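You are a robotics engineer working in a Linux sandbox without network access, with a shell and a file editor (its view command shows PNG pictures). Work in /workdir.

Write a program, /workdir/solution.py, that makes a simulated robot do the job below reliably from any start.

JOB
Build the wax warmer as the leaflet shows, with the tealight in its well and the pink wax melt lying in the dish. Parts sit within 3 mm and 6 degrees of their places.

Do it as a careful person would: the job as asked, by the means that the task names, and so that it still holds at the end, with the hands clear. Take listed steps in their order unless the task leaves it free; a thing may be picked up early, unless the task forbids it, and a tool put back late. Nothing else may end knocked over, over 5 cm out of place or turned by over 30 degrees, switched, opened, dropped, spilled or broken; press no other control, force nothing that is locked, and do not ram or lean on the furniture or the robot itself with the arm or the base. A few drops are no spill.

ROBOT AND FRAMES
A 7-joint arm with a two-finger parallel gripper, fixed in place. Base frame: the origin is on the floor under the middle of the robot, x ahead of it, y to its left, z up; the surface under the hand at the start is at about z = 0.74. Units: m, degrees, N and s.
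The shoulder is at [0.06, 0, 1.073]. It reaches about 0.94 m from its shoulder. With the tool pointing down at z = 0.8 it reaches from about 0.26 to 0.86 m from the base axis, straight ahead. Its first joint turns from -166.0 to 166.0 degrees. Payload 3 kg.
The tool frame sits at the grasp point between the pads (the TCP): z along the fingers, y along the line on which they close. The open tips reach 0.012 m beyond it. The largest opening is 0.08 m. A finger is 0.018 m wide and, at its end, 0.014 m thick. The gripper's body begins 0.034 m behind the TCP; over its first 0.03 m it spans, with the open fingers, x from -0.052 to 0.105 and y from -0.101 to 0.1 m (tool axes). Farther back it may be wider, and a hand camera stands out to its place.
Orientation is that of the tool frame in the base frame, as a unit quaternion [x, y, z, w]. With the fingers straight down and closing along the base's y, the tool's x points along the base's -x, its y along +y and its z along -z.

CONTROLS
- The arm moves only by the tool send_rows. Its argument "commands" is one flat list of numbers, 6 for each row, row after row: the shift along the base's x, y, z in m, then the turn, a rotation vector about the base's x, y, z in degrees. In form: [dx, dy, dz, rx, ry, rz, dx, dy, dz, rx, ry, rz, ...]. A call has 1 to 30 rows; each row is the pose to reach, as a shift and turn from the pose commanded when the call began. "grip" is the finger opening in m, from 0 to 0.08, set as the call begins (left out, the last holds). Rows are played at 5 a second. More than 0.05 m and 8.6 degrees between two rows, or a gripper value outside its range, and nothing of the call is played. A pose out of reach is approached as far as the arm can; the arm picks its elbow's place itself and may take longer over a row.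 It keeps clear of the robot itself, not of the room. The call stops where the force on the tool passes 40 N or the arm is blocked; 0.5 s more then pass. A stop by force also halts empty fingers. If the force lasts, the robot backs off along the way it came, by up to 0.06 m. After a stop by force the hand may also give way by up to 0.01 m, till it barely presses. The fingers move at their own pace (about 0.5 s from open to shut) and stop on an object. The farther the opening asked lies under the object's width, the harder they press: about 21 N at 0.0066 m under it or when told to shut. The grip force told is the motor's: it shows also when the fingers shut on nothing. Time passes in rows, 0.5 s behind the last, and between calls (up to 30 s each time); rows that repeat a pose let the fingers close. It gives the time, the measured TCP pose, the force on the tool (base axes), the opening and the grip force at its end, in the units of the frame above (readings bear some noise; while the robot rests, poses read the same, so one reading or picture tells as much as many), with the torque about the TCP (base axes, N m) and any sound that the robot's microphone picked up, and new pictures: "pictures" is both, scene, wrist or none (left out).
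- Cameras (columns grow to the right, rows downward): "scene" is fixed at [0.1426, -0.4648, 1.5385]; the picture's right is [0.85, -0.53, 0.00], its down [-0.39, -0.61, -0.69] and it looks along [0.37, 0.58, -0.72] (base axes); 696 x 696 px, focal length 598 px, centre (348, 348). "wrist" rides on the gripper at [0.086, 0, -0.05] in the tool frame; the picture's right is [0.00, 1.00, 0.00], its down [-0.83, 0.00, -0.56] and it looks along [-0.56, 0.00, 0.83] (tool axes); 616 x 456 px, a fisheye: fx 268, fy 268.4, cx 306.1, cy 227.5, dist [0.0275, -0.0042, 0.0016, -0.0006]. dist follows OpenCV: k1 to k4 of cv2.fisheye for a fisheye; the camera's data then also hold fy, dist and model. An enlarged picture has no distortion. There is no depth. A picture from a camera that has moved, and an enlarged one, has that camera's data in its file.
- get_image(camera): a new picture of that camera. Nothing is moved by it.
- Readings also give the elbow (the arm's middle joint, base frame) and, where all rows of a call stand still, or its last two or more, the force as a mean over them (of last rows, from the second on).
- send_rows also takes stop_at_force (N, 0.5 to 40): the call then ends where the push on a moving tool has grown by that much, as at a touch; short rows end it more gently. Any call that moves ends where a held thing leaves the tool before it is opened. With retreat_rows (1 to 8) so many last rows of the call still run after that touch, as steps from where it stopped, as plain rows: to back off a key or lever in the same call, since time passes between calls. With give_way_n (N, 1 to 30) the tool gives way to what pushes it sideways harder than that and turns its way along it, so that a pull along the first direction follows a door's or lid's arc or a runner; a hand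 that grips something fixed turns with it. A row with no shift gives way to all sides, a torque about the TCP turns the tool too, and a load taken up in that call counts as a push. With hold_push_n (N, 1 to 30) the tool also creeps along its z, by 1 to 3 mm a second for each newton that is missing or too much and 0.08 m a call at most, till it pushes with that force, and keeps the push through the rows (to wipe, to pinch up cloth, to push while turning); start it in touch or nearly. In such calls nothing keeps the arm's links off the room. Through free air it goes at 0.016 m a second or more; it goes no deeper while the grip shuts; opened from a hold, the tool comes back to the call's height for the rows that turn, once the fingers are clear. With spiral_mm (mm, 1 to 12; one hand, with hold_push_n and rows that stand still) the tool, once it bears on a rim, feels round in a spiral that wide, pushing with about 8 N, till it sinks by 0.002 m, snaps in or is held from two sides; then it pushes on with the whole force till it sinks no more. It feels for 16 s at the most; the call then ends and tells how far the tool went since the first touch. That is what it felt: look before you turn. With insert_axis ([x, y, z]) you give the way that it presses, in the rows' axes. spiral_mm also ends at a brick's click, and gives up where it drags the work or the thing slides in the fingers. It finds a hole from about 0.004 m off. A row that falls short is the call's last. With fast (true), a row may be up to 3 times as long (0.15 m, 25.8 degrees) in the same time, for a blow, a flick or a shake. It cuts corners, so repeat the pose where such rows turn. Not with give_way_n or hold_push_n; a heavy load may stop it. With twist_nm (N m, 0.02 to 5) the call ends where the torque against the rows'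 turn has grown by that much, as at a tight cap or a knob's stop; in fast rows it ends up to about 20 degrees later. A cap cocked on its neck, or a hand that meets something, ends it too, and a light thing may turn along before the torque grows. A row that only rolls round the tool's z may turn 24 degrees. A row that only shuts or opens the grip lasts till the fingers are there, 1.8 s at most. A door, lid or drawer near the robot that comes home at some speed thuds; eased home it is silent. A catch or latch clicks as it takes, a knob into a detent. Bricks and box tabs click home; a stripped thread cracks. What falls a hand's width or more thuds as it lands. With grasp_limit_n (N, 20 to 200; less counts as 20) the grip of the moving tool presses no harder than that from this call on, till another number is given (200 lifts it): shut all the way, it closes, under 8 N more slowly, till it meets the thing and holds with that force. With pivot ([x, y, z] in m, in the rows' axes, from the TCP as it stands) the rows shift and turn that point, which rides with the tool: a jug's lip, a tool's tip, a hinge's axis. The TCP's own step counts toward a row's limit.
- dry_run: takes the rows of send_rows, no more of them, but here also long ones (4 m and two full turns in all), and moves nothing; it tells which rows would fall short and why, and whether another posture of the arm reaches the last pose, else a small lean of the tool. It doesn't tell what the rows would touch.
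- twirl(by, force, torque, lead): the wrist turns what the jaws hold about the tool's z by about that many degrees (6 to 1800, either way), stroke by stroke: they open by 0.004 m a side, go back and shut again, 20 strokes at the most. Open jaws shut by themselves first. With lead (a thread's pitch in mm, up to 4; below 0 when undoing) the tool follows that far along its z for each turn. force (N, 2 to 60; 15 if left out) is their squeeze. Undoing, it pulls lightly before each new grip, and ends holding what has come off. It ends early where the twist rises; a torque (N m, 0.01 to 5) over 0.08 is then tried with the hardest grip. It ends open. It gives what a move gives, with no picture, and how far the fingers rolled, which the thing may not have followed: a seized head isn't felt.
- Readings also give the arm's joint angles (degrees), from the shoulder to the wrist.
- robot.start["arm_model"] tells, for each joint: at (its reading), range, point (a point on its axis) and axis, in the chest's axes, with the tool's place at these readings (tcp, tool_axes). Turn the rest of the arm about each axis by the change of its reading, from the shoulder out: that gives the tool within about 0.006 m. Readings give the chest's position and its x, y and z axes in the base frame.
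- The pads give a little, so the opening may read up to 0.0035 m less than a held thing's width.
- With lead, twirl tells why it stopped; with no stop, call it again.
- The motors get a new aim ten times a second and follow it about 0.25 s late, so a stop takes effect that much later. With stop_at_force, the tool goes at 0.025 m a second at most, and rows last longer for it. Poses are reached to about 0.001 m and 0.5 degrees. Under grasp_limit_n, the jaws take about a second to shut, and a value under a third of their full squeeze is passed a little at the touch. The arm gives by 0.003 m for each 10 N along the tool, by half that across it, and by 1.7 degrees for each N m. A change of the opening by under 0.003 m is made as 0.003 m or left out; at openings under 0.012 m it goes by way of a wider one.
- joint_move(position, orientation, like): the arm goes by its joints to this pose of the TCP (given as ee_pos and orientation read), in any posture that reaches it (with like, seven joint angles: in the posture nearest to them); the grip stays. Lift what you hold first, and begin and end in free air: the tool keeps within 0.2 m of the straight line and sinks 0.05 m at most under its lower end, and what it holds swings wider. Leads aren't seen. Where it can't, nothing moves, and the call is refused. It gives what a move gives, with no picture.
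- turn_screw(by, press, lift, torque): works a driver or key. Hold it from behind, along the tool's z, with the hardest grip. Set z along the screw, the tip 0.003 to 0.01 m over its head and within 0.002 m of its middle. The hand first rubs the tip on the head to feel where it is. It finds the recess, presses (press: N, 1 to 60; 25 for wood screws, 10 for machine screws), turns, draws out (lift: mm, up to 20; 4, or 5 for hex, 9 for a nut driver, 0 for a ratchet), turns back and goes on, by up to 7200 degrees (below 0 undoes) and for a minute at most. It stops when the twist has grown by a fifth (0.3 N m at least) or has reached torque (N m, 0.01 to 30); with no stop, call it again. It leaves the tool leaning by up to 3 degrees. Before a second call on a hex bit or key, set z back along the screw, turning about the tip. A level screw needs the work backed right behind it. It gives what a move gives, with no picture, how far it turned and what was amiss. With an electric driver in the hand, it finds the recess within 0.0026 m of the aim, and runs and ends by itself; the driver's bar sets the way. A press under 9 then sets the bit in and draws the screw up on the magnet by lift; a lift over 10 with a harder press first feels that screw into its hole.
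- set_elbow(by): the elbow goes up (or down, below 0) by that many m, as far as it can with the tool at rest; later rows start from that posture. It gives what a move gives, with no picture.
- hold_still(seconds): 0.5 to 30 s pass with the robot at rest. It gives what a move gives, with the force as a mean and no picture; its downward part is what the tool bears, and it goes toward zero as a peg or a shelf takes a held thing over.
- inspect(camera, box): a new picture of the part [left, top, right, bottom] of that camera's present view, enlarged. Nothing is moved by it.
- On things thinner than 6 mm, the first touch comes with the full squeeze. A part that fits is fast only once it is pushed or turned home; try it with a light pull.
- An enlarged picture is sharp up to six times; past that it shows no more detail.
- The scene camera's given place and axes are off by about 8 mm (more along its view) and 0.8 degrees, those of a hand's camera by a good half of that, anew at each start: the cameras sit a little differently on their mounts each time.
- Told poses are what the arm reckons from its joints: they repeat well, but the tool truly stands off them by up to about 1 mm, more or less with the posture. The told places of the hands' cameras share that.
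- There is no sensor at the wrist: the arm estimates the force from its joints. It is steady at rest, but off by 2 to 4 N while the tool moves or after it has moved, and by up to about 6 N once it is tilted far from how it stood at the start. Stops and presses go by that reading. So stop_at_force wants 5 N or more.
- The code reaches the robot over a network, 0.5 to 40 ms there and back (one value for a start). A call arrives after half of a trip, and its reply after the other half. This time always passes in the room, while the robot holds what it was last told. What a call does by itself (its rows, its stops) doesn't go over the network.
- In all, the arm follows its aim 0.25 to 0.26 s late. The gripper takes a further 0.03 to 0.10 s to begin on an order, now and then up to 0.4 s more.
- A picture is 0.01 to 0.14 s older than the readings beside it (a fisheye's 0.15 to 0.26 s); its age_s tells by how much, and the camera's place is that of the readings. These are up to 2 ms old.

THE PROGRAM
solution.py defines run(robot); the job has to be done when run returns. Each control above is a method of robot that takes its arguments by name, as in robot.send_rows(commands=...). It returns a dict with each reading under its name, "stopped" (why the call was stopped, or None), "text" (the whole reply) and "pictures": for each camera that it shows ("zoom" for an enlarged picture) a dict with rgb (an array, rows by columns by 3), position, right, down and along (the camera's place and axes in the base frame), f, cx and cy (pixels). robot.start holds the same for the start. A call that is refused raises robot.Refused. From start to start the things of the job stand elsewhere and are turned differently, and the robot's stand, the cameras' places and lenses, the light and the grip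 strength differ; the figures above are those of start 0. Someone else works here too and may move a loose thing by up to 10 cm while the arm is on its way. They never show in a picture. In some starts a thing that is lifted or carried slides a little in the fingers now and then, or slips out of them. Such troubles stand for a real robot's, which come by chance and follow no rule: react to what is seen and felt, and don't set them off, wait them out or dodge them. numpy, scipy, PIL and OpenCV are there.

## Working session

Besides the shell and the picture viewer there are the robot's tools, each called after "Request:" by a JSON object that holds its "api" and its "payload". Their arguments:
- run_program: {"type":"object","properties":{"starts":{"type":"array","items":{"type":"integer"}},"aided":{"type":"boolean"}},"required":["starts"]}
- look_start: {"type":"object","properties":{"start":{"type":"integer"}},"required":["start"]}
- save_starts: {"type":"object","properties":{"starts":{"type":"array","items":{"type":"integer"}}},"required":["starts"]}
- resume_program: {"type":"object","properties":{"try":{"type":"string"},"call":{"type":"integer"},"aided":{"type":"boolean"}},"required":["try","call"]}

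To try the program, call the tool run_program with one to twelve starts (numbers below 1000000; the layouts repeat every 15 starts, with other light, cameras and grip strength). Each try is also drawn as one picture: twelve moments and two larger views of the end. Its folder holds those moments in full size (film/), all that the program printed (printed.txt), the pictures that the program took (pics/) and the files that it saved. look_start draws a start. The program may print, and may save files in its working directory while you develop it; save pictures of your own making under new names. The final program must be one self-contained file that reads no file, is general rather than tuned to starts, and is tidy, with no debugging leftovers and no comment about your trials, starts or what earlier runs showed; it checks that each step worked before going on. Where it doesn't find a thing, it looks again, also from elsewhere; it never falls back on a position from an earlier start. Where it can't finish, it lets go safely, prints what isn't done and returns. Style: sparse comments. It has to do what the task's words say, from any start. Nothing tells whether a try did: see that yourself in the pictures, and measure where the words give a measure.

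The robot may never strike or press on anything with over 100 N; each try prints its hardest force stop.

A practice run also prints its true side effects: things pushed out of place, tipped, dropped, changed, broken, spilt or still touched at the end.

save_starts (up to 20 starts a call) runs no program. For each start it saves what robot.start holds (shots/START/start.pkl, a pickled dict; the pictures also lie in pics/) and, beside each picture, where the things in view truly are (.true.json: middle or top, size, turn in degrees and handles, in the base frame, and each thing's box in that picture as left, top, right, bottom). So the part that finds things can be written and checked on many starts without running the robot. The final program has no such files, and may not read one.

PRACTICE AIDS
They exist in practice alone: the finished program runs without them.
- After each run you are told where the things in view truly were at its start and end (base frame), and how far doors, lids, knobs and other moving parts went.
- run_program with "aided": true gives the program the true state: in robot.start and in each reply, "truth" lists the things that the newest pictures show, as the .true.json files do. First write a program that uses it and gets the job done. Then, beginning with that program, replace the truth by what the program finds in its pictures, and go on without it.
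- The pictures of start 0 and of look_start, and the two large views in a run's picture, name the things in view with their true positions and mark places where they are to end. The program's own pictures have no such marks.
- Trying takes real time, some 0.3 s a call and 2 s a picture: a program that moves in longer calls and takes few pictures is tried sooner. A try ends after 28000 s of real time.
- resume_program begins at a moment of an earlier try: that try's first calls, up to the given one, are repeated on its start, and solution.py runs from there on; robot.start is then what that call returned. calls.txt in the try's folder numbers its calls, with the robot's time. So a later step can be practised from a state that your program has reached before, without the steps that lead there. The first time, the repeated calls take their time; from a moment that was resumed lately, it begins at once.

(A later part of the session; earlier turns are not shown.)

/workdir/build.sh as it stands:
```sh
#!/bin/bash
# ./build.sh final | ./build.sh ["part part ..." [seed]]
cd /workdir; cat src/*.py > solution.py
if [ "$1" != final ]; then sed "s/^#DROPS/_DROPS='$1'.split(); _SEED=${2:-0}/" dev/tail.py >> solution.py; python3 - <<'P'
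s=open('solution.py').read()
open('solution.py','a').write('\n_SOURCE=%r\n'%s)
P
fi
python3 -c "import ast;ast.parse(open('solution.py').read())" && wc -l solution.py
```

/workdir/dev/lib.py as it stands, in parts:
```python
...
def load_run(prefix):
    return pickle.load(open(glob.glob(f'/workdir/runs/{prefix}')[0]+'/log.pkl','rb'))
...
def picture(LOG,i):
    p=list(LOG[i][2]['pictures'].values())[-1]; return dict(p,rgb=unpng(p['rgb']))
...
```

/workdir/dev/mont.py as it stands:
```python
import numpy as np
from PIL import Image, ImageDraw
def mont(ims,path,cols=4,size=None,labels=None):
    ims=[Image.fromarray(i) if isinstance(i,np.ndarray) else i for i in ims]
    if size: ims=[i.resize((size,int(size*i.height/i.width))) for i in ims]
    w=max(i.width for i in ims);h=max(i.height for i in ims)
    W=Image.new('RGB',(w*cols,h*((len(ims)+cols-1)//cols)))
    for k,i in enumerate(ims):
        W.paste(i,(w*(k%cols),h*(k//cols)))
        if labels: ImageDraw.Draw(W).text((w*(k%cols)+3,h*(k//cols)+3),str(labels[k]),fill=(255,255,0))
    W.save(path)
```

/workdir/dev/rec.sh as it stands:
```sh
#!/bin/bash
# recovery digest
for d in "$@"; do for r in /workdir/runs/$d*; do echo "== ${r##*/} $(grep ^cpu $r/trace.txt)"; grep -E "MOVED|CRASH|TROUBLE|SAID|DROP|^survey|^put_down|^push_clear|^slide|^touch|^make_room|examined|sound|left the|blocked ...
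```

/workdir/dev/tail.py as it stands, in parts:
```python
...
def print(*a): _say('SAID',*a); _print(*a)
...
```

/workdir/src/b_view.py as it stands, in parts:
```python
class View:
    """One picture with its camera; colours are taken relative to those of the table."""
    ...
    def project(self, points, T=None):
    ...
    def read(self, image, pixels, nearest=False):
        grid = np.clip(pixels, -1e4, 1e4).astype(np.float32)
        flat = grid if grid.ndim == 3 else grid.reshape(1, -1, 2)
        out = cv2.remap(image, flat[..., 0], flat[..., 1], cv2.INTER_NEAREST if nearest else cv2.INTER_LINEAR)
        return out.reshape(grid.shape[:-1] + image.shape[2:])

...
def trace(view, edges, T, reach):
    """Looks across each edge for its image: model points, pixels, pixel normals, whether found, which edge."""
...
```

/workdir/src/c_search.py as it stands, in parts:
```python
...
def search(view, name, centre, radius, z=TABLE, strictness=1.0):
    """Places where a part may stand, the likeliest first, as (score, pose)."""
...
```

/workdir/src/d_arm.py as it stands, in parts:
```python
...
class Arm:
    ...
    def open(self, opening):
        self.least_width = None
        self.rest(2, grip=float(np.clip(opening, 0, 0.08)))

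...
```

Request:
{"api": "run_program", "payload": {"starts": [100,101,102,103,104,105,106,107]}}

```text
start 100: the program ran to its end; ended at 274 s after 197 calls; force stops 0; side effects: none; picture: runs/029_start100/film.png
truly, at the start (base frame, m): warmer foot middle [0.391, 0.4, 0.751], turned 38.0 degrees; brass post middle [0.351, 0.671, 0.788], turned -46.0 degrees; brass post middle [0.382, 0.639, 0.788], turned -46.0 degrees; brass post middle [0.413, 0.606, 0.788], turned -46.0 degrees; tealight middle [0.421, 0.752, 0.748], turned 104.0 degrees; dish ring middle [0.551, 0.306, 0.755], turned -28.0 degrees; wax dish middle [0.692, 0.209, 0.755], turned -153.0 degrees; wax melt middle [0.489, 0.461, 0.748], turned 66.0 degrees; ring rest middle [0.551, 0.306, 0.746], turned -48.0 degrees; post holder middle [0.382, 0.639, 0.751], turned -46.0 degrees
truly, at the end (base frame, m): warmer foot middle [0.391, 0.4, 0.751], turned 38.0 degrees; brass post middle [0.374, 0.358, 0.789], turned -56.0 degrees; brass post middle [0.437, 0.406, 0.789], turned -76.0 degrees; tealight middle [0.391, 0.4, 0.764], turned -46.0 degrees; dish ring middle [0.391, 0.4, 0.827], turned 38.0 degrees; wax dish middle [0.391, 0.4, 0.835], turned -134.0 degrees; wax melt middle [0.391, 0.4, 0.841], turned -44.0 degrees; ring rest middle [0.551, 0.306, 0.746], turned -48.0 degrees; post holder middle [0.382, 0.639, 0.751], turned -46.0 degrees; leaflet middle [0.692, 0.636, 0.873], turned -24.0 degrees

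start 101: the program ran to its end; ended at 371 s after 274 calls; force stops 0; side effects: none; picture: runs/029_start101/film.png
truly, at the start (base frame, m): warmer foot middle [0.469, 0.46, 0.751], turned -60.0 degrees; brass post middle [0.467, 0.631, 0.788], turned -44.0 degrees; brass post middle [0.5, 0.6, 0.788], turned -44.0 degrees; brass post middle [0.532, 0.569, 0.788], turned -44.0 degrees; tealight middle [0.412, 0.786, 0.748], turned -116.0 degrees; dish ring middle [0.62, 0.36, 0.755], turned -42.0 degrees; wax dish middle [0.605, 0.142, 0.755], turned 140.0 degrees; wax melt middle [0.296, 0.423, 0.748], turned -3.0 degrees
truly, at the end (base frame, m): warmer foot middle [0.469, 0.46, 0.751], turned -60.0 degrees; brass post middle [0.469, 0.414, 0.79], turned -33.0 degrees; brass post middle [0.429, 0.483, 0.789], turned -94.0 degrees; brass post middle [0.509, 0.483, 0.789], turned -164.0 degrees; tealight middle [0.469, 0.459, 0.764], turned -15.0 degrees; dish ring middle [0.469, 0.459, 0.827], turned -60.0 degrees; wax dish middle [0.469, 0.459, 0.836], turned 179.0 degrees; wax melt middle [0.47, 0.459, 0.842], turned -14.0 degrees; post holder middle [0.5, 0.6, 0.751], turned -44.0 degrees; ring rest middle [0.62, 0.359, 0.746], turned -62.0 degrees; leaflet middle [0.709, 0.654, 0.873], turned -32.0 degrees

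start 102: the program ran to its end; ended at 314 s after 222 calls; force stops 0; side effects: none; picture: runs/029_start102/film.png
truly, at the start (base frame, m): warmer foot middle [0.447, 0.557, 0.751], turned -50.0 degrees; brass post middle [0.194, 0.696, 0.788], turned -28.0 degrees; brass post middle [0.234, 0.674, 0.788], turned -28.0 degrees; brass post middle [0.273, 0.653, 0.788], turned -28.0 degrees; tealight middle [0.291, 0.791, 0.748], turned -128.0 degrees; dish ring middle [0.528, 0.35, 0.755], turned -33.0 degrees; wax dish middle [0.737, 0.375, 0.755], turned -35.0 degrees; wax melt middle [0.348, 0.675, 0.748], turned 25.0 degrees; ring rest middle [0.528, 0.35, 0.746], turned -53.0 degrees
truly, at the end (base frame, m): warmer foot middle [0.447, 0.557, 0.751], turned -50.0 degrees; brass post middle [0.455, 0.512, 0.789], turned -18.0 degrees; brass post middle [0.404, 0.573, 0.789], turned -88.0 degrees; tealight middle [0.447, 0.556, 0.764], turned -118.0 degrees; dish ring middle [0.447, 0.557, 0.827], turned 70.0 degrees; wax dish middle [0.446, 0.558, 0.835], turned -3.0 degrees; wax melt middle [0.446, 0.559, 0.841], turned 86.0 degrees; leaflet middle [0.656, 0.74, 0.873], turned -56.0 degrees; ring rest middle [0.525, 0.346, 0.746], turned -52.0 degrees; post holder middle [0.234, 0.675, 0.751], turned -28.0 degrees

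start 103: the program ran to its end; ended at 290 s after 217 calls; force stops 0; side effects: none; picture: runs/029_start103/film.png
truly, at the start (base frame, m): warmer foot middle [0.626, 0.04, 0.751], turned 165.0 degrees; brass post middle [0.614, 0.291, 0.788], turned -91.0 degrees; brass post middle [0.612, 0.246, 0.788], turned -91.0 degrees; brass post middle [0.611, 0.201, 0.788], turned -91.0 degrees; tealight middle [0.461, 0.01, 0.748], turned -69.0 degrees; dish ring middle [0.525, -0.142, 0.755], turned -85.0 degrees; wax dish middle [0.62, -0.327, 0.755], turned -166.0 degrees; wax melt middle [0.531, 0.176, 0.748], turned -170.0 degrees; ring rest middle [0.525, -0.142, 0.746], turned -105.0 degrees; post holder middle [0.612, 0.246, 0.751], turned -91.0 degrees; leaflet middle [0.84, -0.04, 0.873], turned -85.0 degrees
truly, at the end (base frame, m): warmer foot middle [0.626, 0.04, 0.751], turned 165.0 degrees; brass post middle [0.594, 0.073, 0.789], turned 29.0 degrees; brass post middle [0.614, -0.004, 0.789], turned -121.0 degrees; dish ring middle [0.626, 0.04, 0.827], turned -76.0 degrees; wax dish middle [0.626, 0.04, 0.836], turned -137.0 degrees; wax melt middle [0.627, 0.04, 0.841], turned -160.0 degrees; leaflet middle [0.84, -0.04, 0.873], turned -85.0 degrees; post holder middle [0.612, 0.246, 0.751], turned -91.0 degrees; ring rest middle [0.522, -0.141, 0.746], turned -106.0 degrees

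start 104: the program ran to its end; ended at 264 s after 196 calls; force stops 0; side effects: none; picture: runs/029_start104/film.png
truly, at the start (base frame, m): warmer foot middle [0.55, 0.092, 0.751], turned 47.0 degrees; brass post middle [0.554, 0.351, 0.788], turned -72.0 degrees; brass post middle [0.568, 0.308, 0.788], turned -72.0 degrees; brass post middle [0.582, 0.265, 0.788], turned -72.0 degrees; tealight middle [0.733, 0.116, 0.748], turned 39.0 degrees; dish ring middle [0.676, -0.133, 0.755], turned -99.0 degrees; wax dish middle [0.837, -0.219, 0.755], turned 2.0 degrees; wax melt middle [0.753, 0.214, 0.748], turned -68.0 degrees; post holder middle [0.568, 0.308, 0.751], turned -72.0 degrees
truly, at the end (base frame, m): warmer foot middle [0.55, 0.092, 0.751], turned 47.0 degrees; brass post middle [0.516, 0.124, 0.789], turned -111.0 degrees; brass post middle [0.539, 0.048, 0.789], turned -122.0 degrees; tealight middle [0.549, 0.092, 0.764], turned 41.0 degrees; dish ring middle [0.549, 0.093, 0.827], turned -74.0 degrees; wax dish middle [0.549, 0.093, 0.835], turned 34.0 degrees; wax melt middle [0.549, 0.093, 0.841], turned -77.0 degrees; post holder middle [0.568, 0.308, 0.751], turned -72.0 degrees; ring rest middle [0.676, -0.133, 0.746], turned -119.0 degrees; leaflet middle [0.924, 0.118, 0.873], turned -92.0 degrees

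start 105: the program ran to its end; ended at 256 s after 195 calls; force stops 0; side effects: none; picture: runs/029_start105/film.png
truly, at the start (base frame, m): warmer foot middle [0.61, 0.127, 0.751], turned -4.0 degrees; brass post middle [0.613, 0.353, 0.788], turned -92.0 degrees; brass post middle [0.611, 0.308, 0.788], turned -92.0 degrees; brass post middle [0.61, 0.263, 0.788], turned -92.0 degrees; tealight middle [0.399, 0.253, 0.748], turned -8.0 degrees; dish ring middle [0.54, -0.022, 0.755], turned -88.0 degrees; wax dish middle [0.624, -0.265, 0.755], turned -76.0 degrees; wax melt middle [0.711, 0.237, 0.748], turned -39.0 degrees; post holder middle [0.611, 0.308, 0.751], turned -92.0 degrees
truly, at the end (base frame, m): warmer foot middle [0.61, 0.127, 0.751], turned -4.0 degrees; brass post middle [0.569, 0.108, 0.789], turned -112.0 degrees; brass post middle [0.648, 0.101, 0.789], turned -122.0 degrees; tealight middle [0.61, 0.128, 0.764], turned -28.0 degrees; dish ring middle [0.61, 0.127, 0.827], turned -125.0 degrees; wax dish middle [0.61, 0.127, 0.836], turned -36.0 degrees; wax melt middle [0.611, 0.128, 0.841], turned -29.0 degrees; ring rest middle [0.537, -0.02, 0.746], turned -109.0 degrees; post holder middle [0.611, 0.308, 0.751], turned -92.0 degrees; leaflet middle [0.867, 0.078, 0.873], turned -93.0 degrees

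start 106: the program ran to its end; ended at 304 s after 228 calls; force stops 0; side effects: none; picture: runs/029_start106/film.png
truly, at the start (base frame, m): warmer foot middle [0.499, 0.612, 0.751], turned -40.0 degrees; brass post middle [0.31, 0.554, 0.788], turned -24.0 degrees; brass post middle [0.351, 0.536, 0.788], turned -24.0 degrees; brass post middle [0.392, 0.517, 0.788], turned -24.0 degrees; tealight middle [0.281, 0.698, 0.748], turned 176.0 degrees; dish ring middle [0.644, 0.466, 0.755], turned 2.0 degrees; wax dish middle [0.766, 0.357, 0.755], turned 133.0 degrees; wax melt middle [0.256, 0.808, 0.748], turned 23.0 degrees; post holder middle [0.351, 0.536, 0.751], turned -24.0 degrees
truly, at the end (base frame, m): warmer foot middle [0.5, 0.612, 0.751], turned -40.0 degrees; brass post middle [0.515, 0.568, 0.789], turned 26.0 degrees; brass post middle [0.454, 0.62, 0.789], turned 5.0 degrees; dish ring middle [0.5, 0.611, 0.827], turned 80.0 degrees; wax dish middle [0.5, 0.61, 0.836], turned 162.0 degrees; wax melt middle [0.501, 0.611, 0.841], turned 3.0 degrees; post holder middle [0.351, 0.536, 0.751], turned -24.0 degrees; ring rest middle [0.644, 0.466, 0.746], turned -18.0 degrees; leaflet middle [0.78, 0.734, 0.873], turned -43.0 degrees

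start 107: the program ran to its end; ended at 384 s after 275 calls; force stops 0; side effects: none; picture: runs/029_start107/film.png
truly, at the start (base frame, m): warmer foot middle [0.319, 0.53, 0.751], turned -140.0 degrees; brass post middle [0.271, 0.796, 0.788], turned -50.0 degrees; brass post middle [0.3, 0.761, 0.788], turned -50.0 degrees; brass post middle [0.329, 0.727, 0.788], turned -50.0 degrees; tealight middle [0.184, 0.727, 0.748], turned 137.0 degrees; dish ring middle [0.5, 0.429, 0.755], turned -24.0 degrees; wax dish middle [0.625, 0.302, 0.755], turned -50.0 degrees; wax melt middle [0.382, 0.662, 0.748], turned -135.0 degrees
truly, at the end (base frame, m): warmer foot middle [0.319, 0.53, 0.751], turned -140.0 degrees; brass post middle [0.274, 0.522, 0.789], turned -89.0 degrees; brass post middle [0.349, 0.494, 0.789], turned -41.0 degrees; tealight middle [0.318, 0.53, 0.764], turned 133.0 degrees; dish ring middle [0.319, 0.53, 0.827], turned -20.0 degrees; wax dish middle [0.318, 0.53, 0.835], turned -11.0 degrees; wax melt middle [0.319, 0.53, 0.841], turned -175.0 degrees; ring rest middle [0.5, 0.429, 0.746], turned -44.0 degrees; post holder middle [0.3, 0.761, 0.751], turned -50.0 degrees; leaflet middle [0.604, 0.793, 0.873], turned -43.0 degrees
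```

```bash
cd /workdir && cp solution.py /tmp/final_029.py && cp -r src /tmp/src_029 && ./build.sh
```

```text
2224 solution.py
```

Request:
{"api": "run_program", "payload": {"starts": [36,37,38,39,40,41,42,43,44,45,46,47], "aided": true}}

```text
start 36: the program ran to its end; ended at 295 s after 221 calls; force stops 0; side effects: none; picture: runs/030_start36/film.png
truly, at the start (base frame, m): warmer foot middle [0.625, 0.193, 0.751], turned 163.0 degrees; brass post middle [0.676, 0.411, 0.788], turned -124.0 degrees; brass post middle [0.651, 0.373, 0.788], turned -124.0 degrees; brass post middle [0.626, 0.336, 0.788], turned -124.0 degrees; tealight middle [0.75, 0.323, 0.748], turned 99.0 degrees; dish ring middle [0.536, -0.002, 0.755], turned -66.0 degrees; wax dish middle [0.823, -0.182, 0.755], turned 26.0 degrees; wax melt middle [0.428, 0.32, 0.748], turned -114.0 degrees; ring rest middle [0.536, -0.002, 0.746], turned -86.0 degrees
truly, at the end (base frame, m): warmer foot middle [0.625, 0.193, 0.751], turned 163.0 degrees; brass post middle [0.611, 0.148, 0.789], turned -126.0 degrees; brass post middle [0.594, 0.226, 0.789], turned -114.0 degrees; dish ring middle [0.625, 0.192, 0.827], turned 43.0 degrees; wax dish middle [0.624, 0.191, 0.836], turned 45.0 degrees; wax melt middle [0.625, 0.192, 0.841], turned -134.0 degrees; post holder middle [0.651, 0.373, 0.751], turned -124.0 degrees; ring rest middle [0.53, -0.003, 0.746], turned -85.0 degrees; leaflet middle [0.919, 0.248, 0.873], turned -95.0 degrees

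start 37: the program ran to its end; ended at 297 s after 218 calls; force stops 0; side effects: none; picture: runs/030_start37/film.png
truly, at the start (base frame, m): warmer foot middle [0.576, -0.024, 0.751], turned 78.0 degrees; brass post middle [0.635, 0.256, 0.788], turned -113.0 degrees; brass post middle [0.618, 0.215, 0.788], turned -113.0 degrees; brass post middle [0.6, 0.173, 0.788], turned -113.0 degrees; tealight middle [0.494, 0.122, 0.748], turned 150.0 degrees; dish ring middle [0.63, -0.237, 0.755], turned -63.0 degrees; wax dish middle [0.645, -0.461, 0.755], turned -57.0 degrees; wax melt middle [0.699, -0.001, 0.748], turned 44.0 degrees; post holder middle [0.618, 0.215, 0.751], turned -113.0 degrees
truly, at the end (base frame, m): warmer foot middle [0.576, -0.024, 0.751], turned 78.0 degrees; brass post middle [0.531, -0.015, 0.789], turned -162.0 degrees; brass post middle [0.59, -0.068, 0.789], turned 168.0 degrees; tealight middle [0.575, -0.024, 0.764], turned 130.0 degrees; dish ring middle [0.576, -0.024, 0.827], turned -42.0 degrees; wax dish middle [0.575, -0.024, 0.835], turned -38.0 degrees; wax melt middle [0.576, -0.024, 0.841], turned 65.0 degrees; ring rest middle [0.63, -0.237, 0.746], turned -83.0 degrees; post holder middle [0.618, 0.214, 0.751], turned -113.0 degrees; leaflet middle [0.911, -0.098, 0.873], turned -98.0 degrees

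start 38: the program ran to its end; ended at 320 s after 230 calls; force stops 0; side effects: none; picture: runs/030_start38/film.png
truly, at the start (base frame, m): warmer foot middle [0.48, 0.004, 0.751], turned 44.0 degrees; brass post middle [0.634, 0.158, 0.788], turned -64.0 degrees; brass post middle [0.653, 0.118, 0.788], turned -64.0 degrees; brass post middle [0.673, 0.077, 0.788], turned -64.0 degrees; tealight middle [0.715, -0.026, 0.748], turned -81.0 degrees; dish ring middle [0.611, -0.209, 0.755], turned -97.0 degrees; wax dish middle [0.535, -0.347, 0.755], turned 122.0 degrees; wax melt middle [0.639, 0.252, 0.748], turned 75.0 degrees; post holder middle [0.653, 0.118, 0.751], turned -64.0 degrees
truly, at the end (base frame, m): warmer foot middle [0.48, 0.004, 0.751], turned 44.0 degrees; brass post middle [0.448, 0.037, 0.789], turned -93.0 degrees; brass post middle [0.467, -0.04, 0.789], turned -61.0 degrees; dish ring middle [0.48, 0.004, 0.827], turned -76.0 degrees; wax dish middle [0.479, 0.004, 0.835], turned 152.0 degrees; wax melt middle [0.48, 0.004, 0.841], turned 12.0 degrees; post holder middle [0.653, 0.118, 0.751], turned -64.0 degrees; ring rest middle [0.608, -0.204, 0.746], turned -119.0 degrees

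start 39: the program ran to its end; ended at 286 s after 210 calls; force stops 0; side effects: none; picture: runs/030_start39/film.png
truly, at the start (base frame, m): warmer foot middle [0.399, 0.541, 0.751], turned -136.0 degrees; brass post middle [0.286, 0.746, 0.788], turned -30.0 degrees; brass post middle [0.325, 0.724, 0.788], turned -30.0 degrees; brass post middle [0.363, 0.701, 0.788], turned -30.0 degrees; tealight middle [0.268, 0.572, 0.748], turned -37.0 degrees; dish ring middle [0.535, 0.419, 0.755], turned 4.0 degrees; wax dish middle [0.69, 0.328, 0.755], turned -98.0 degrees; wax melt middle [0.454, 0.737, 0.748], turned 11.0 degrees
truly, at the end (base frame, m): warmer foot middle [0.399, 0.541, 0.751], turned -136.0 degrees; brass post middle [0.354, 0.529, 0.789], turned -81.0 degrees; brass post middle [0.431, 0.507, 0.789], turned -60.0 degrees; tealight middle [0.399, 0.54, 0.764], turned -57.0 degrees; dish ring middle [0.399, 0.54, 0.827], turned 104.0 degrees; wax dish middle [0.399, 0.54, 0.836], turned -69.0 degrees; wax melt middle [0.398, 0.54, 0.842], turned 32.0 degrees; ring rest middle [0.534, 0.42, 0.746], turned -15.0 degrees; post holder middle [0.325, 0.724, 0.751], turned -30.0 degrees; leaflet middle [0.588, 0.815, 0.873], turned -43.0 degrees

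start 40: the program ran to its end; ended at 588 s after 365 calls; force stops 0; side effects: none; picture: runs/030_start40/film.png
truly, at the start (base frame, m): warmer foot middle [0.391, 0.4, 0.751], turned 38.0 degrees; brass post middle [0.351, 0.671, 0.788], turned -46.0 degrees; brass post middle [0.382, 0.639, 0.788], turned -46.0 degrees; brass post middle [0.413, 0.606, 0.788], turned -46.0 degrees; tealight middle [0.42, 0.752, 0.748], turned 104.0 degrees; dish ring middle [0.551, 0.306, 0.755], turned -28.0 degrees; wax dish middle [0.692, 0.21, 0.755], turned -153.0 degrees; wax melt middle [0.489, 0.461, 0.748], turned 66.0 degrees; post holder middle [0.382, 0.639, 0.751], turned -46.0 degrees
truly, at the end (base frame, m): warmer foot middle [0.391, 0.4, 0.751], turned 38.0 degrees; brass post middle [0.373, 0.358, 0.789], turned -56.0 degrees; brass post middle [0.436, 0.406, 0.789], turned -105.0 degrees; tealight middle [0.391, 0.401, 0.764], turned -46.0 degrees; dish ring middle [0.391, 0.4, 0.827], turned -82.0 degrees; wax dish middle [0.39, 0.4, 0.835], turned -133.0 degrees; wax melt middle [0.39, 0.4, 0.841], turned 67.0 degrees; ring rest middle [0.551, 0.306, 0.746], turned -48.0 degrees; post holder middle [0.382, 0.639, 0.751], turned -46.0 degrees; leaflet middle [0.692, 0.636, 0.873], turned -24.0 degrees

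start 41: the program ran to its end; ended at 274 s after 199 calls; force stops 0; side effects: none; picture: runs/030_start41/film.png
truly, at the start (base frame, m): warmer foot middle [0.469, 0.46, 0.751], turned -61.0 degrees; brass post middle [0.467, 0.631, 0.788], turned -44.0 degrees; brass post middle [0.5, 0.6, 0.788], turned -44.0 degrees; brass post middle [0.532, 0.569, 0.788], turned -44.0 degrees; tealight middle [0.413, 0.786, 0.748], turned -116.0 degrees; dish ring middle [0.62, 0.36, 0.755], turned -42.0 degrees; wax dish middle [0.605, 0.142, 0.755], turned 140.0 degrees; wax melt middle [0.296, 0.423, 0.748], turned -3.0 degrees; ring rest middle [0.62, 0.36, 0.746], turned -62.0 degrees
truly, at the end (base frame, m): warmer foot middle [0.469, 0.46, 0.751], turned -60.0 degrees; brass post middle [0.469, 0.413, 0.789], turned -4.0 degrees; brass post middle [0.429, 0.483, 0.789], turned -94.0 degrees; tealight middle [0.469, 0.459, 0.764], turned 85.0 degrees; dish ring middle [0.469, 0.459, 0.827], turned -60.0 degrees; wax dish middle [0.469, 0.458, 0.836], turned 179.0 degrees; wax melt middle [0.469, 0.459, 0.841], turned -14.0 degrees; post holder middle [0.5, 0.6, 0.751], turned -44.0 degrees; ring rest middle [0.62, 0.36, 0.746], turned -62.0 degrees; leaflet middle [0.709, 0.654, 0.873], turned -32.0 degrees

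start 42: the program ran to its end; ended at 301 s after 210 calls; force stops 0; side effects: none; picture: runs/030_start42/film.png
truly, at the start (base frame, m): warmer foot middle [0.448, 0.557, 0.751], turned -50.0 degrees; brass post middle [0.194, 0.696, 0.788], turned -28.0 degrees; brass post middle [0.234, 0.674, 0.788], turned -28.0 degrees; brass post middle [0.273, 0.653, 0.788], turned -28.0 degrees; tealight middle [0.291, 0.791, 0.748], turned -128.0 degrees; dish ring middle [0.529, 0.349, 0.755], turned -33.0 degrees; wax dish middle [0.737, 0.375, 0.755], turned -35.0 degrees; wax melt middle [0.348, 0.675, 0.748], turned 25.0 degrees; ring rest middle [0.529, 0.349, 0.746], turned -53.0 degrees; post holder middle [0.234, 0.674, 0.751], turned -28.0 degrees
truly, at the end (base frame, m): warmer foot middle [0.448, 0.557, 0.751], turned -50.0 degrees; brass post middle [0.455, 0.512, 0.789], turned -18.0 degrees; brass post middle [0.404, 0.573, 0.789], turned -89.0 degrees; brass post middle [0.483, 0.586, 0.789], turned -67.0 degrees; tealight middle [0.448, 0.557, 0.764], turned 52.0 degrees; dish ring middle [0.448, 0.557, 0.827], turned -50.0 degrees; wax dish middle [0.448, 0.556, 0.835], turned -16.0 degrees; wax melt middle [0.447, 0.555, 0.841], turned 34.0 degrees; leaflet middle [0.657, 0.74, 0.873], turned -56.0 degrees; ring rest middle [0.528, 0.349, 0.746], turned -53.0 degrees; post holder middle [0.234, 0.674, 0.751], turned -29.0 degrees

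start 43: the program ran to its end; ended at 261 s after 196 calls; force stops 0; side effects: none; picture: runs/030_start43/film.png
truly, at the start (base frame, m): warmer foot middle [0.626, 0.04, 0.751], turned 165.0 degrees; brass post middle [0.614, 0.291, 0.788], turned -91.0 degrees; brass post middle [0.613, 0.246, 0.788], turned -91.0 degrees; brass post middle [0.611, 0.201, 0.788], turned -91.0 degrees; tealight middle [0.461, 0.01, 0.748], turned -69.0 degrees; dish ring middle [0.525, -0.143, 0.755], turned -85.0 degrees; wax dish middle [0.62, -0.327, 0.755], turned -166.0 degrees; wax melt middle [0.531, 0.176, 0.748], turned -170.0 degrees; ring rest middle [0.525, -0.142, 0.746], turned -105.0 degrees
truly, at the end (base frame, m): warmer foot middle [0.626, 0.04, 0.751], turned 165.0 degrees; brass post middle [0.594, 0.073, 0.789], turned -132.0 degrees; brass post middle [0.614, -0.004, 0.789], turned -132.0 degrees; tealight middle [0.626, 0.039, 0.764], turned -69.0 degrees; dish ring middle [0.626, 0.04, 0.827], turned -76.0 degrees; wax dish middle [0.626, 0.04, 0.835], turned -138.0 degrees; wax melt middle [0.627, 0.04, 0.841], turned -160.0 degrees; leaflet middle [0.84, -0.04, 0.873], turned -85.0 degrees; post holder middle [0.613, 0.246, 0.751], turned -91.0 degrees; ring rest middle [0.521, -0.14, 0.746], turned -106.0 degrees

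start 44: the program ran to its end; ended at 278 s after 204 calls; force stops 0; side effects: none; picture: runs/030_start44/film.png
truly, at the start (base frame, m): warmer foot middle [0.55, 0.093, 0.751], turned 47.0 degrees; brass post middle [0.554, 0.351, 0.788], turned -72.0 degrees; brass post middle [0.568, 0.308, 0.788], turned -72.0 degrees; brass post middle [0.582, 0.266, 0.788], turned -72.0 degrees; tealight middle [0.733, 0.116, 0.748], turned 39.0 degrees; dish ring middle [0.677, -0.133, 0.755], turned -99.0 degrees; wax dish middle [0.837, -0.219, 0.755], turned 2.0 degrees; wax melt middle [0.752, 0.214, 0.748], turned -68.0 degrees; ring rest middle [0.677, -0.133, 0.746], turned -119.0 degrees
truly, at the end (base frame, m): warmer foot middle [0.55, 0.093, 0.751], turned 47.0 degrees; brass post middle [0.517, 0.124, 0.789], turned -111.0 degrees; brass post middle [0.54, 0.048, 0.789], turned -120.0 degrees; tealight middle [0.55, 0.093, 0.764], turned 39.0 degrees; dish ring middle [0.55, 0.092, 0.827], turned -73.0 degrees; wax dish middle [0.55, 0.092, 0.835], turned 28.0 degrees; wax melt middle [0.55, 0.092, 0.841], turned -78.0 degrees; post holder middle [0.568, 0.308, 0.751], turned -72.0 degrees; ring rest middle [0.676, -0.133, 0.746], turned -120.0 degrees; leaflet middle [0.924, 0.119, 0.873], turned -91.0 degrees

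start 45: the program ran to its end; ended at 266 s after 195 calls; force stops 0; side effects: none; picture: runs/030_start45/film.png
truly, at the start (base frame, m): warmer foot middle [0.61, 0.127, 0.751], turned -4.0 degrees; brass post middle [0.613, 0.352, 0.788], turned -92.0 degrees; brass post middle [0.612, 0.307, 0.788], turned -92.0 degrees; brass post middle [0.61, 0.263, 0.788], turned -92.0 degrees; tealight middle [0.399, 0.253, 0.748], turned -8.0 degrees; dish ring middle [0.54, -0.023, 0.755], turned -88.0 degrees; wax dish middle [0.624, -0.266, 0.755], turned -76.0 degrees; wax melt middle [0.711, 0.236, 0.748], turned -39.0 degrees; ring rest middle [0.54, -0.022, 0.746], turned -108.0 degrees
truly, at the end (base frame, m): warmer foot middle [0.61, 0.127, 0.751], turned -5.0 degrees; brass post middle [0.569, 0.107, 0.789], turned -112.0 degrees; brass post middle [0.614, 0.173, 0.789], turned -52.0 degrees; tealight middle [0.611, 0.127, 0.764], turned -38.0 degrees; dish ring middle [0.61, 0.127, 0.827], turned -125.0 degrees; wax dish middle [0.609, 0.127, 0.835], turned -35.0 degrees; wax melt middle [0.61, 0.127, 0.841], turned -28.0 degrees; ring rest middle [0.538, -0.021, 0.746], turned -109.0 degrees; post holder middle [0.612, 0.307, 0.751], turned -92.0 degrees; leaflet middle [0.867, 0.077, 0.873], turned -93.0 degrees

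start 46: the program ran to its end; ended at 267 s after 195 calls; force stops 0; side effects: none; picture: runs/030_start46/film.png
truly, at the start (base frame, m): warmer foot middle [0.499, 0.612, 0.751], turned -40.0 degrees; brass post middle [0.31, 0.554, 0.788], turned -24.0 degrees; brass post middle [0.351, 0.536, 0.788], turned -24.0 degrees; brass post middle [0.392, 0.517, 0.788], turned -24.0 degrees; tealight middle [0.281, 0.698, 0.748], turned 176.0 degrees; dish ring middle [0.644, 0.466, 0.755], turned 2.0 degrees; wax dish middle [0.766, 0.357, 0.755], turned 133.0 degrees; wax melt middle [0.256, 0.808, 0.748], turned 23.0 degrees; post holder middle [0.351, 0.536, 0.751], turned -24.0 degrees; ring rest middle [0.644, 0.466, 0.746], turned -18.0 degrees
truly, at the end (base frame, m): warmer foot middle [0.5, 0.612, 0.751], turned -40.0 degrees; brass post middle [0.515, 0.568, 0.789], turned 26.0 degrees; brass post middle [0.454, 0.62, 0.789], turned 6.0 degrees; tealight middle [0.499, 0.612, 0.764], turned 156.0 degrees; dish ring middle [0.499, 0.611, 0.827], turned 80.0 degrees; wax dish middle [0.499, 0.611, 0.836], turned 163.0 degrees; wax melt middle [0.5, 0.612, 0.841], turned 3.0 degrees; post holder middle [0.351, 0.535, 0.751], turned -24.0 degrees; ring rest middle [0.643, 0.466, 0.746], turned -18.0 degrees; leaflet middle [0.78, 0.734, 0.873], turned -43.0 degrees

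start 47: the program ran to its end; ended at 494 s after 346 calls; force stops 0; side effects: none; picture: runs/030_start47/film.png
truly, at the start (base frame, m): warmer foot middle [0.319, 0.53, 0.751], turned -140.0 degrees; brass post middle [0.271, 0.796, 0.788], turned -50.0 degrees; brass post middle [0.3, 0.761, 0.788], turned -50.0 degrees; brass post middle [0.329, 0.727, 0.788], turned -50.0 degrees; tealight middle [0.184, 0.727, 0.748], turned 137.0 degrees; dish ring middle [0.5, 0.429, 0.755], turned -24.0 degrees; wax dish middle [0.625, 0.302, 0.755], turned -50.0 degrees; wax melt middle [0.382, 0.662, 0.748], turned -135.0 degrees; ring rest middle [0.5, 0.429, 0.746], turned -44.0 degrees
truly, at the end (base frame, m): warmer foot middle [0.319, 0.53, 0.751], turned -140.0 degrees; brass post middle [0.274, 0.522, 0.789], turned -128.0 degrees; brass post middle [0.349, 0.494, 0.789], turned 8.0 degrees; brass post middle [0.335, 0.573, 0.79], turned -70.0 degrees; tealight middle [0.319, 0.529, 0.764], turned 127.0 degrees; dish ring middle [0.319, 0.53, 0.827], turned -20.0 degrees; wax dish middle [0.318, 0.53, 0.836], turned -10.0 degrees; wax melt middle [0.318, 0.529, 0.842], turned -166.0 degrees; ring rest middle [0.5, 0.429, 0.746], turned -44.0 degrees; post holder middle [0.3, 0.761, 0.751], turned -50.0 degrees; leaflet middle [0.604, 0.793, 0.873], turned -43.0 degrees
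```

```bash
cd /workdir && N=14 dev/rec.sh 030
```

```text
== 030_start36 cpu 24 calls 222
2 TROUBLE Missed the post did not go in
== 030_start37 cpu 29 calls 219
ex True [575.4 -24.7 756.5] lean 0.0 yaw 55
TROUBLE Missed the post did not go in
== 030_start38 cpu 29 calls 231
touch_down
#188 t266 rows18  [637.9 250.5 879.2] F [ 0.2 -0.3 -1.8] w3.5 stopped in row 5: the held thing left the tool
MOVED wax melt [0.64, 0.253, 0.748] 50.0 0
ex True [639.7 253.3 740. ] lean 0.0 yaw 90
MOVED wax melt [0.555, 0.266, 0.748] 52.0 0
== 030_start39 cpu 31 calls 211
ex True [398.9 540.6 756.3] lean 0.0 yaw -151
== 030_start40 cpu 85 calls 366
survey
2    ex False 
ex True [391.3 400.3 778. ] lean 180.0 yaw -180
ex False 
survey
2    ex False 
survey
ex True [420.7 752.2 740. ] lean 0.0 yaw -0
TROUBLE Missed the post did not go in
#212 t360 rows16  [519.2 275.3 850.1] F [ 1.3 -2.3 -2.3] w0.0 stopped in row 4: the held thing left the tool
MOVED dish ring [0.547, 0.307, 0.755] -32.0 0
ex True [547.  306.9 752. ] lean 0.0 yaw -0
#281 t457 rows8  [487.8 460.9 789. ] F [ 1.2  0.7 -2.2] w20.5 stopped in row 8: the held thing left the tool
TROUBLE Blocked stopped in row 8: the held thing left the tool; the commanded pose is now the measured one
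== 030_start41 cpu 24 calls 200
== 030_start42 cpu 36 calls 211
ex True [447.9 557.3 756.7] lean 0.0 yaw -147
== 030_start43 cpu 22 calls 197
== 030_start44 cpu 23 calls 205
touch_down
== 030_start45 cpu 23 calls 196
== 030_start46 cpu 23 calls 196
== 030_start47 cpu 35 calls 347
#79 t116 rows18  [327.1 602.6 916.3] F [ 1.5  0.7 -1.1] w0.0 heard: thud | stopped in row 10: the held thing left the tool
ex True [347.1 629.1 746. ] lean 90.0 yaw -35
put_down
touch_down
ex True [226.7 662.4 740. ] lean 0.0 yaw 0
#123 t192 rows16  [228.7 660.3 901.2] F [ 1.2  0.1 -1.7] w0.0 stopped in row 4: the held thing left the tool
ex True [226.5 661.5 740. ] lean 0.0 yaw 0
TROUBLE Missed the post did not go in
touch_down
3 TROUBLE Missed the post did not go in
put_down
touch_down
ex True [181.7 726.4 740. ] lean 0.0 yaw -0
```

```bash
cd /workdir && grep -vE "^  #" runs/030_start40/trace.txt | sed -n '1,200p' | grep -vE "calibrate foot" | head -44 | cut -c1-190; grep -A14 "#281 " runs/030_start40/trace.txt | cut -c1-150
```

```text
calibrate
survey
take_stock ['foot', 'holder']
    {'foot': [402, 396, 740], 'holder': [378, 626, 740], 'post1': [410, 594, 746], 'post2': [378, 626, 746], 'post3': [346, 657, 746]} leaflet [636.8 536.2 740. ] lean 0.0 yaw -22
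    offset [-0.2 -0.8  0. ] mount [ 3.6  3.1 -6.4] [-1.6 -1.4 -3.9] [391.1 400.4 739.9] lean 0.0 yaw 8
take_stock ['holder', 'tealight', 'ring', 'dish', 'melt']
    {'foot': [391, 400, 739], 'holder': [378, 637, 740], 'post1': [410, 605, 746], 'post2': [378, 637, 746], 'post3': [347, 669, 746], 'ring': [550, 301, 752], 'dish': [697, 209, 740], 'melt
find tealight
survey
examine tealight
    examined False 
examine tealight
    examined False 
examine tealight
    joint fit31 0.58 [391.4 400.5 760.7] lean 1.6 yaw 0 warmer foot ERR[ 0.3  0.7 17.7] tilt0
    joint fit37 0.52 [392.5 404.6 750.8] lean 35.6 yaw -13 warmer foot ERR[0.2 0.2 6.3] tilt0
    joint fit43 0.53 [392.3 404.7 750.8] lean 35.9 yaw -89 warmer foot ERR[0.1 0.2 6.3] tilt0
    joint fit49 0.51 [391.  398.8 764.4] lean 158.7 yaw -108 warmer foot ERR[0.2 1.7 5.9] tilt0
    joint fit51 0.53 [391.4 399.4 764.1] lean 163.0 yaw -80 warmer foot ERR[0.2 1.7 5.5] tilt0
    joint fit53 0.52 [391.5 399.4 764. ] lean 162.9 yaw -66 warmer foot ERR[0.3 1.7 5.4] tilt0
    joint fit57 0.84 [391.3 400.6 761.7] lean 175.3 yaw 180 warmer foot ERR[0.4 1.2 2.8] tilt0
    joint fit83 0.65 [390.8 400.5 761. ] lean 3.8 yaw 0 warmer foot ERR[ 0.3  0.3 18. ] tilt0
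    joint fit89 0.55 [390.5 402.8 755.4] lean 20.9 yaw -2 warmer foot ERR[ 1.3  0.6 11.9] tilt0
    joint fit93 0.51 [394.  401.9 754.1] lean 27.3 yaw 180 warmer foot ERR[-0.4  0.4 10.2] tilt0
    joint fit103 0.50 [391.2 399.2 765.9] lean 162.7 yaw -87 warmer foot ERR[-0.2  1.5  7.2] tilt0
    joint fit109 0.62 [391.2 400.2 763.1] lean 175.9 yaw -180 warmer foot ERR[0.1 0.8 4.1] tilt0
    examined True [391.3 400.3 778. ] lean 180.0 yaw -180
pick tealight
    fit114 @46 fit tealight zoom q0.39 e0.32 n50 [392.  400.1 778.2] lean 180.0 yaw 163 d[-3.9  0.6  0.1] ERR[ -28.  -351.9   22.2] tilt0 x5
find tealight
examine tealight
    joint fit116 0.54 [391.1 401.3 775.4] lean 176.6 yaw -180 warmer foot ERR[ 0.3  0.9 16.4] tilt0
    joint fit118 0.70 [391.8 400.1 763.6] lean 166.9 yaw -179 warmer foot ERR[-0.2  1.7  4.8] tilt0
    joint fit120 0.51 [393.1 403.4 751.1] lean 30.9 yaw -4 warmer foot ERR[-0.2 -0.1  7. ] tilt0
    joint fit126 0.52 [393.  403.4 751.2] lean 31.5 yaw -180 warmer foot ERR[-0.2 -0.1  7. ] tilt0
    joint fit128 0.53 [392.7 403.7 752.2] lean 33.9 yaw -89 warmer foot ERR[-0.6 -0.1  7.9] tilt0
    joint fit136 0.55 [391.1 397.4 765.5] lean 154.4 yaw -81 warmer foot ERR[-0.3  0.9  7.3] tilt0
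    joint fit138 0.50 [392.1 399.6 764.1] lean 163.3 yaw -58 warmer foot ERR[-0.2  1.5  5.4] tilt0
    joint fit140 0.53 [392.1 399.7 764.1] lean 163.3 yaw -42 warmer foot ERR[-0.2  1.5  5.4] tilt0
    joint fit142 0.76 [391.8 400.4 762.9] lean 167.9 yaw -180 warmer foot ERR[0.2 1.9 4.1] tilt0
    examined False 
survey
examine tealight
    examined False 
  #281 t457 rows8  [487.8 460.9 789. ] F [ 1.2  0.7 -2.2] w20.5 stopped in row 8: the held thing left the tool
TROUBLE Blocked stopped in row 8: the held thing left the tool; the commanded pose is now the measured one
recover melt
  #282 t459 rows9  [487.2 460.9 828.8] F [ 1.6 -0.1 -2.7] w0.0 
TROUBLE Dropped it slipped out of the fingers
line_up melt
  #283 t464 rows20  [390.6 400.8 902.9] F [ 0.7 -0.2 -0.8] w0.0 
    fit503 @284 fit dish zoom q0.96 e0.96 n174 [390.9 399.6 820.6] lean 0.0 yaw 6 d[ 0.2 -1.3 -0.5] ERR[-0.1  0.6 -0.9] tilt0
    fit505 @285 fit melt wide q0.31 e0.29 n32 [389.9 402.5 862.5] lean 1.4 yaw -101 d[-0.7  1.7 -0.9] ERR[-98.9 -58.6 123. ] tilt0 x4
TROUBLE Missed it is not clear how the melt lies in the fingers
recover melt
  #286 t466 rows9  [390.2 401.  942.6] F [ 0.3 -0.1 -2.6] w0.0 
line_up melt
  #287 t468 rows9  [390.7 400.2 902.4] F [-0.3  0.8 -1. ] w0.0 
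    fit508 @288 fit dish zoom q0.84 e0.79 n149 [390.9 399.6 820.6] lean 0.0 yaw 6 d[ 0.  -0.   0.1] ERR[-0.1  0.5 -0.9] tilt0 x5
```

```bash
cd /workdir && cat > /tmp/v2.py <<'E'
exec(open('/workdir/dev/lib.py').read())
LOG,F=load_run('030_start40')
P=np.array([.4207,.7522,.756]); ims=[];lab=[]
for i,(n,k,c) in enumerate(LOG[:75]):
    if n=='get_image':
        v=View(picture(LOG,i),F[0]['colour'] if k['camera']=='wrist' else None); q=v.project(P)
        if not(20<q[0]<v.size[0]-20 and 20<q[1]<v.size[1]-20) or norm(P-v.eye)>.5 and k['camera']=='wrist': continue
        s=search(v,'tealight',P,.05,strictness=0); l=search(v,'lump',P,.05,strictness=0)
        im=cv2.getRectSubPix(picture(LOG,i)['rgb'],(90,90),tuple(float(a) for a in q)); ims.append(cv2.resize(im,(270,270),interpolation=cv2.INTER_CUBIC))
        lab.append('%d d%.2f s%.2f l%.2f'%(i,norm(P-v.eye),s[0][0] if s else -1,l[0][0] if l else -1))
mont(ims[:10],'/workdir/a.png',5,270,lab[:10]); print(lab)
E
python3 /tmp/v2.py
```

```text
['1 d1.25 s0.70 l0.53', '12 d0.47 s-0.00 l0.11', '15 d0.45 s0.33 l0.66', '20 d1.25 s0.71 l0.53', '29 d0.41 s0.81 l0.75', '31 d0.43 s0.00 l0.22', '35 d0.28 s0.91 l1.02', '37 d0.47 s0.00 l-1.00', '39 d0.45 s0.81 l0.81', '50 d0.48 s0.01 l0.10', '51 d1.25 s0.73 l0.55', '59 d0.41 s0.73 l0.92', '61 d0.43 s0.01 l-1.00', '63 d0.45 s0.77 l0.75', '65 d0.47 s0.00 l0.33', '70 d1.25 s0.76 l0.54']/workdir/src/c_search.py:54: RuntimeWarning: Mean of empty slice.
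  middle = self.points[near & (score > 0.95 * score[at])].mean(0)
numpy/_core/_methods.py:136: RuntimeWarning: invalid value encountered in divide
  ret = um.true_divide(
```

View /workdir/a.png

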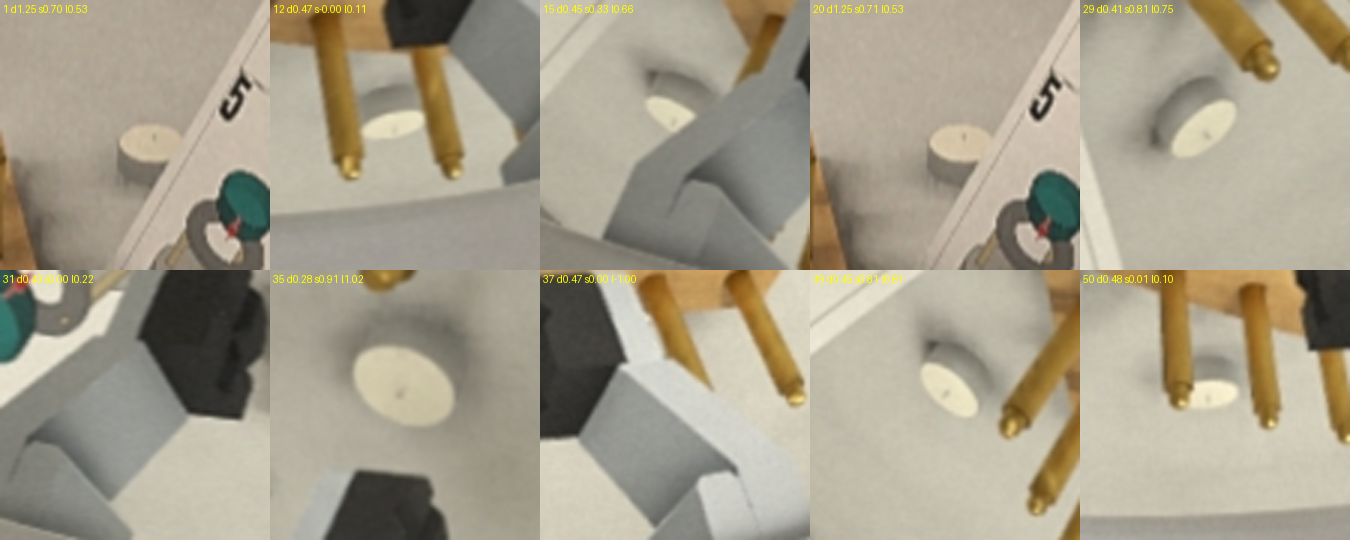

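```bash
cd /workdir && cat > dev/posts.py <<'E'
import re,glob,sys,numpy as np
np.set_printoptions(precision=1,suppress=True)
V=lambda s: np.array([float(x) for x in s.split()])
rows=[]
for r in sorted(sum([glob.glob(f'/workdir/runs/{a}*/trace.txt') for a in sys.argv[1:]],[])):
    L=open(r).read().split('\n')
    for i,l in enumerate(L):
        if 'measure_post_end post' in l:
            j=i
            while not L[j].startswith('  #'): j-=1
            tool=V(re.search(r' \[([-\d. ]+)\] F',L[j])[1]); end=V(re.search(r'n\d+ \[(.*?)\]',l)[1]); de=V(re.search(r' d\[(.*?)\]',l)[1]); lean=float(re.search(r'lean (\S+)',l)[1])
            hole=V(re.search(r'n\d+ \[(.*?)\]',L[i+1])[1]); q=re.findall(r' q(\S+)',l+L[i+1])
            nx=[]
            for m in L[i+2:i+9]:
                if not m.startswith('  #'): break
                nx.append(m)
            st=[V(re.search(r' \[([-\d. ]+)\] F',x)[1]) for x in nx if 'stop_at' in x]
            if len(st)<2: continue
            miss='did not go in' in m
            aim=tool[:2]+hole[:2]-end[:2]; ln=tool[2]-end[2]
            dz=st[-1][2]-ln-(hole[2] if miss else hole[2]-15)
            rows.append((miss,dz,np.hypot(*(st[0][:2]-aim)),np.hypot(*de[:2]),lean,len(st)))
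            if miss or len(st)>2 or '-v' in sys.argv: print(r.split('/')[-2],'MISS' if miss else 'ok  ','dz %.1f'%dz,'stray',st[0][:2]-aim,st[-1][:2]-aim,'de',de[:2],'lean',lean,q,len(st))
R=np.array(rows,float)
for m in(0,1): print(m,int((R[:,0]==m).sum()),'dz',np.percentile(R[R[:,0]==m,1],[5,25,50,75,95]),'stray',np.percentile(R[R[:,0]==m,2],[25,50,75,95]))
E
python3 dev/posts.py 030 023 024 02678
```

```text
030_start36 MISS dz -0.9 stray [0.7 0.3] [1.2 0.6] de [0.1 0.8] lean 0.6 ['1.00', '0.98'] 2
030_start36 MISS dz -1.1 stray [ 0.2 -0.1] [ 0.3 -0. ] de [-0.3  0.7] lean 0.4 ['1.00', '1.00'] 2
030_start37 MISS dz -0.8 stray [0.6 0.5] [0.9 0.4] de [ 1.  -0.2] lean 0.7 ['0.97', '0.98'] 2
030_start40 MISS dz -0.4 stray [0.2 0.6] [0.3 0.9] de [0. 1.] lean 0.8 ['1.00', '0.98'] 2
030_start47 MISS dz -0.5 stray [-0.7  0.1] [-0.4  0.2] de [-0.2  0.2] lean 0.3 ['1.00', '0.98'] 2
030_start47 MISS dz -0.6 stray [-0.4  0.2] [-0.5  0.2] de [-0.7 -0. ] lean 0.5 ['1.00', '1.00'] 2
030_start47 MISS dz -0.6 stray [-0.4  0.4] [-0.3  0.6] de [-0.9 -0.2] lean 0.7 ['1.00', '0.98'] 2
030_start47 MISS dz -0.6 stray [ 0.5 -0.4] [ 0.6 -0.3] de [ 0.6 -0.1] lean 0.7 ['1.00', '0.98'] 2
0 54 dz [-0.7 -0.4 -0.2  0.   0.3] stray [0.8 1.3 1.5 2.4]
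1 8 dz [-1.  -0.8 -0.6 -0.6 -0.4] stray [0.5 0.6 0.7 0.8]
```

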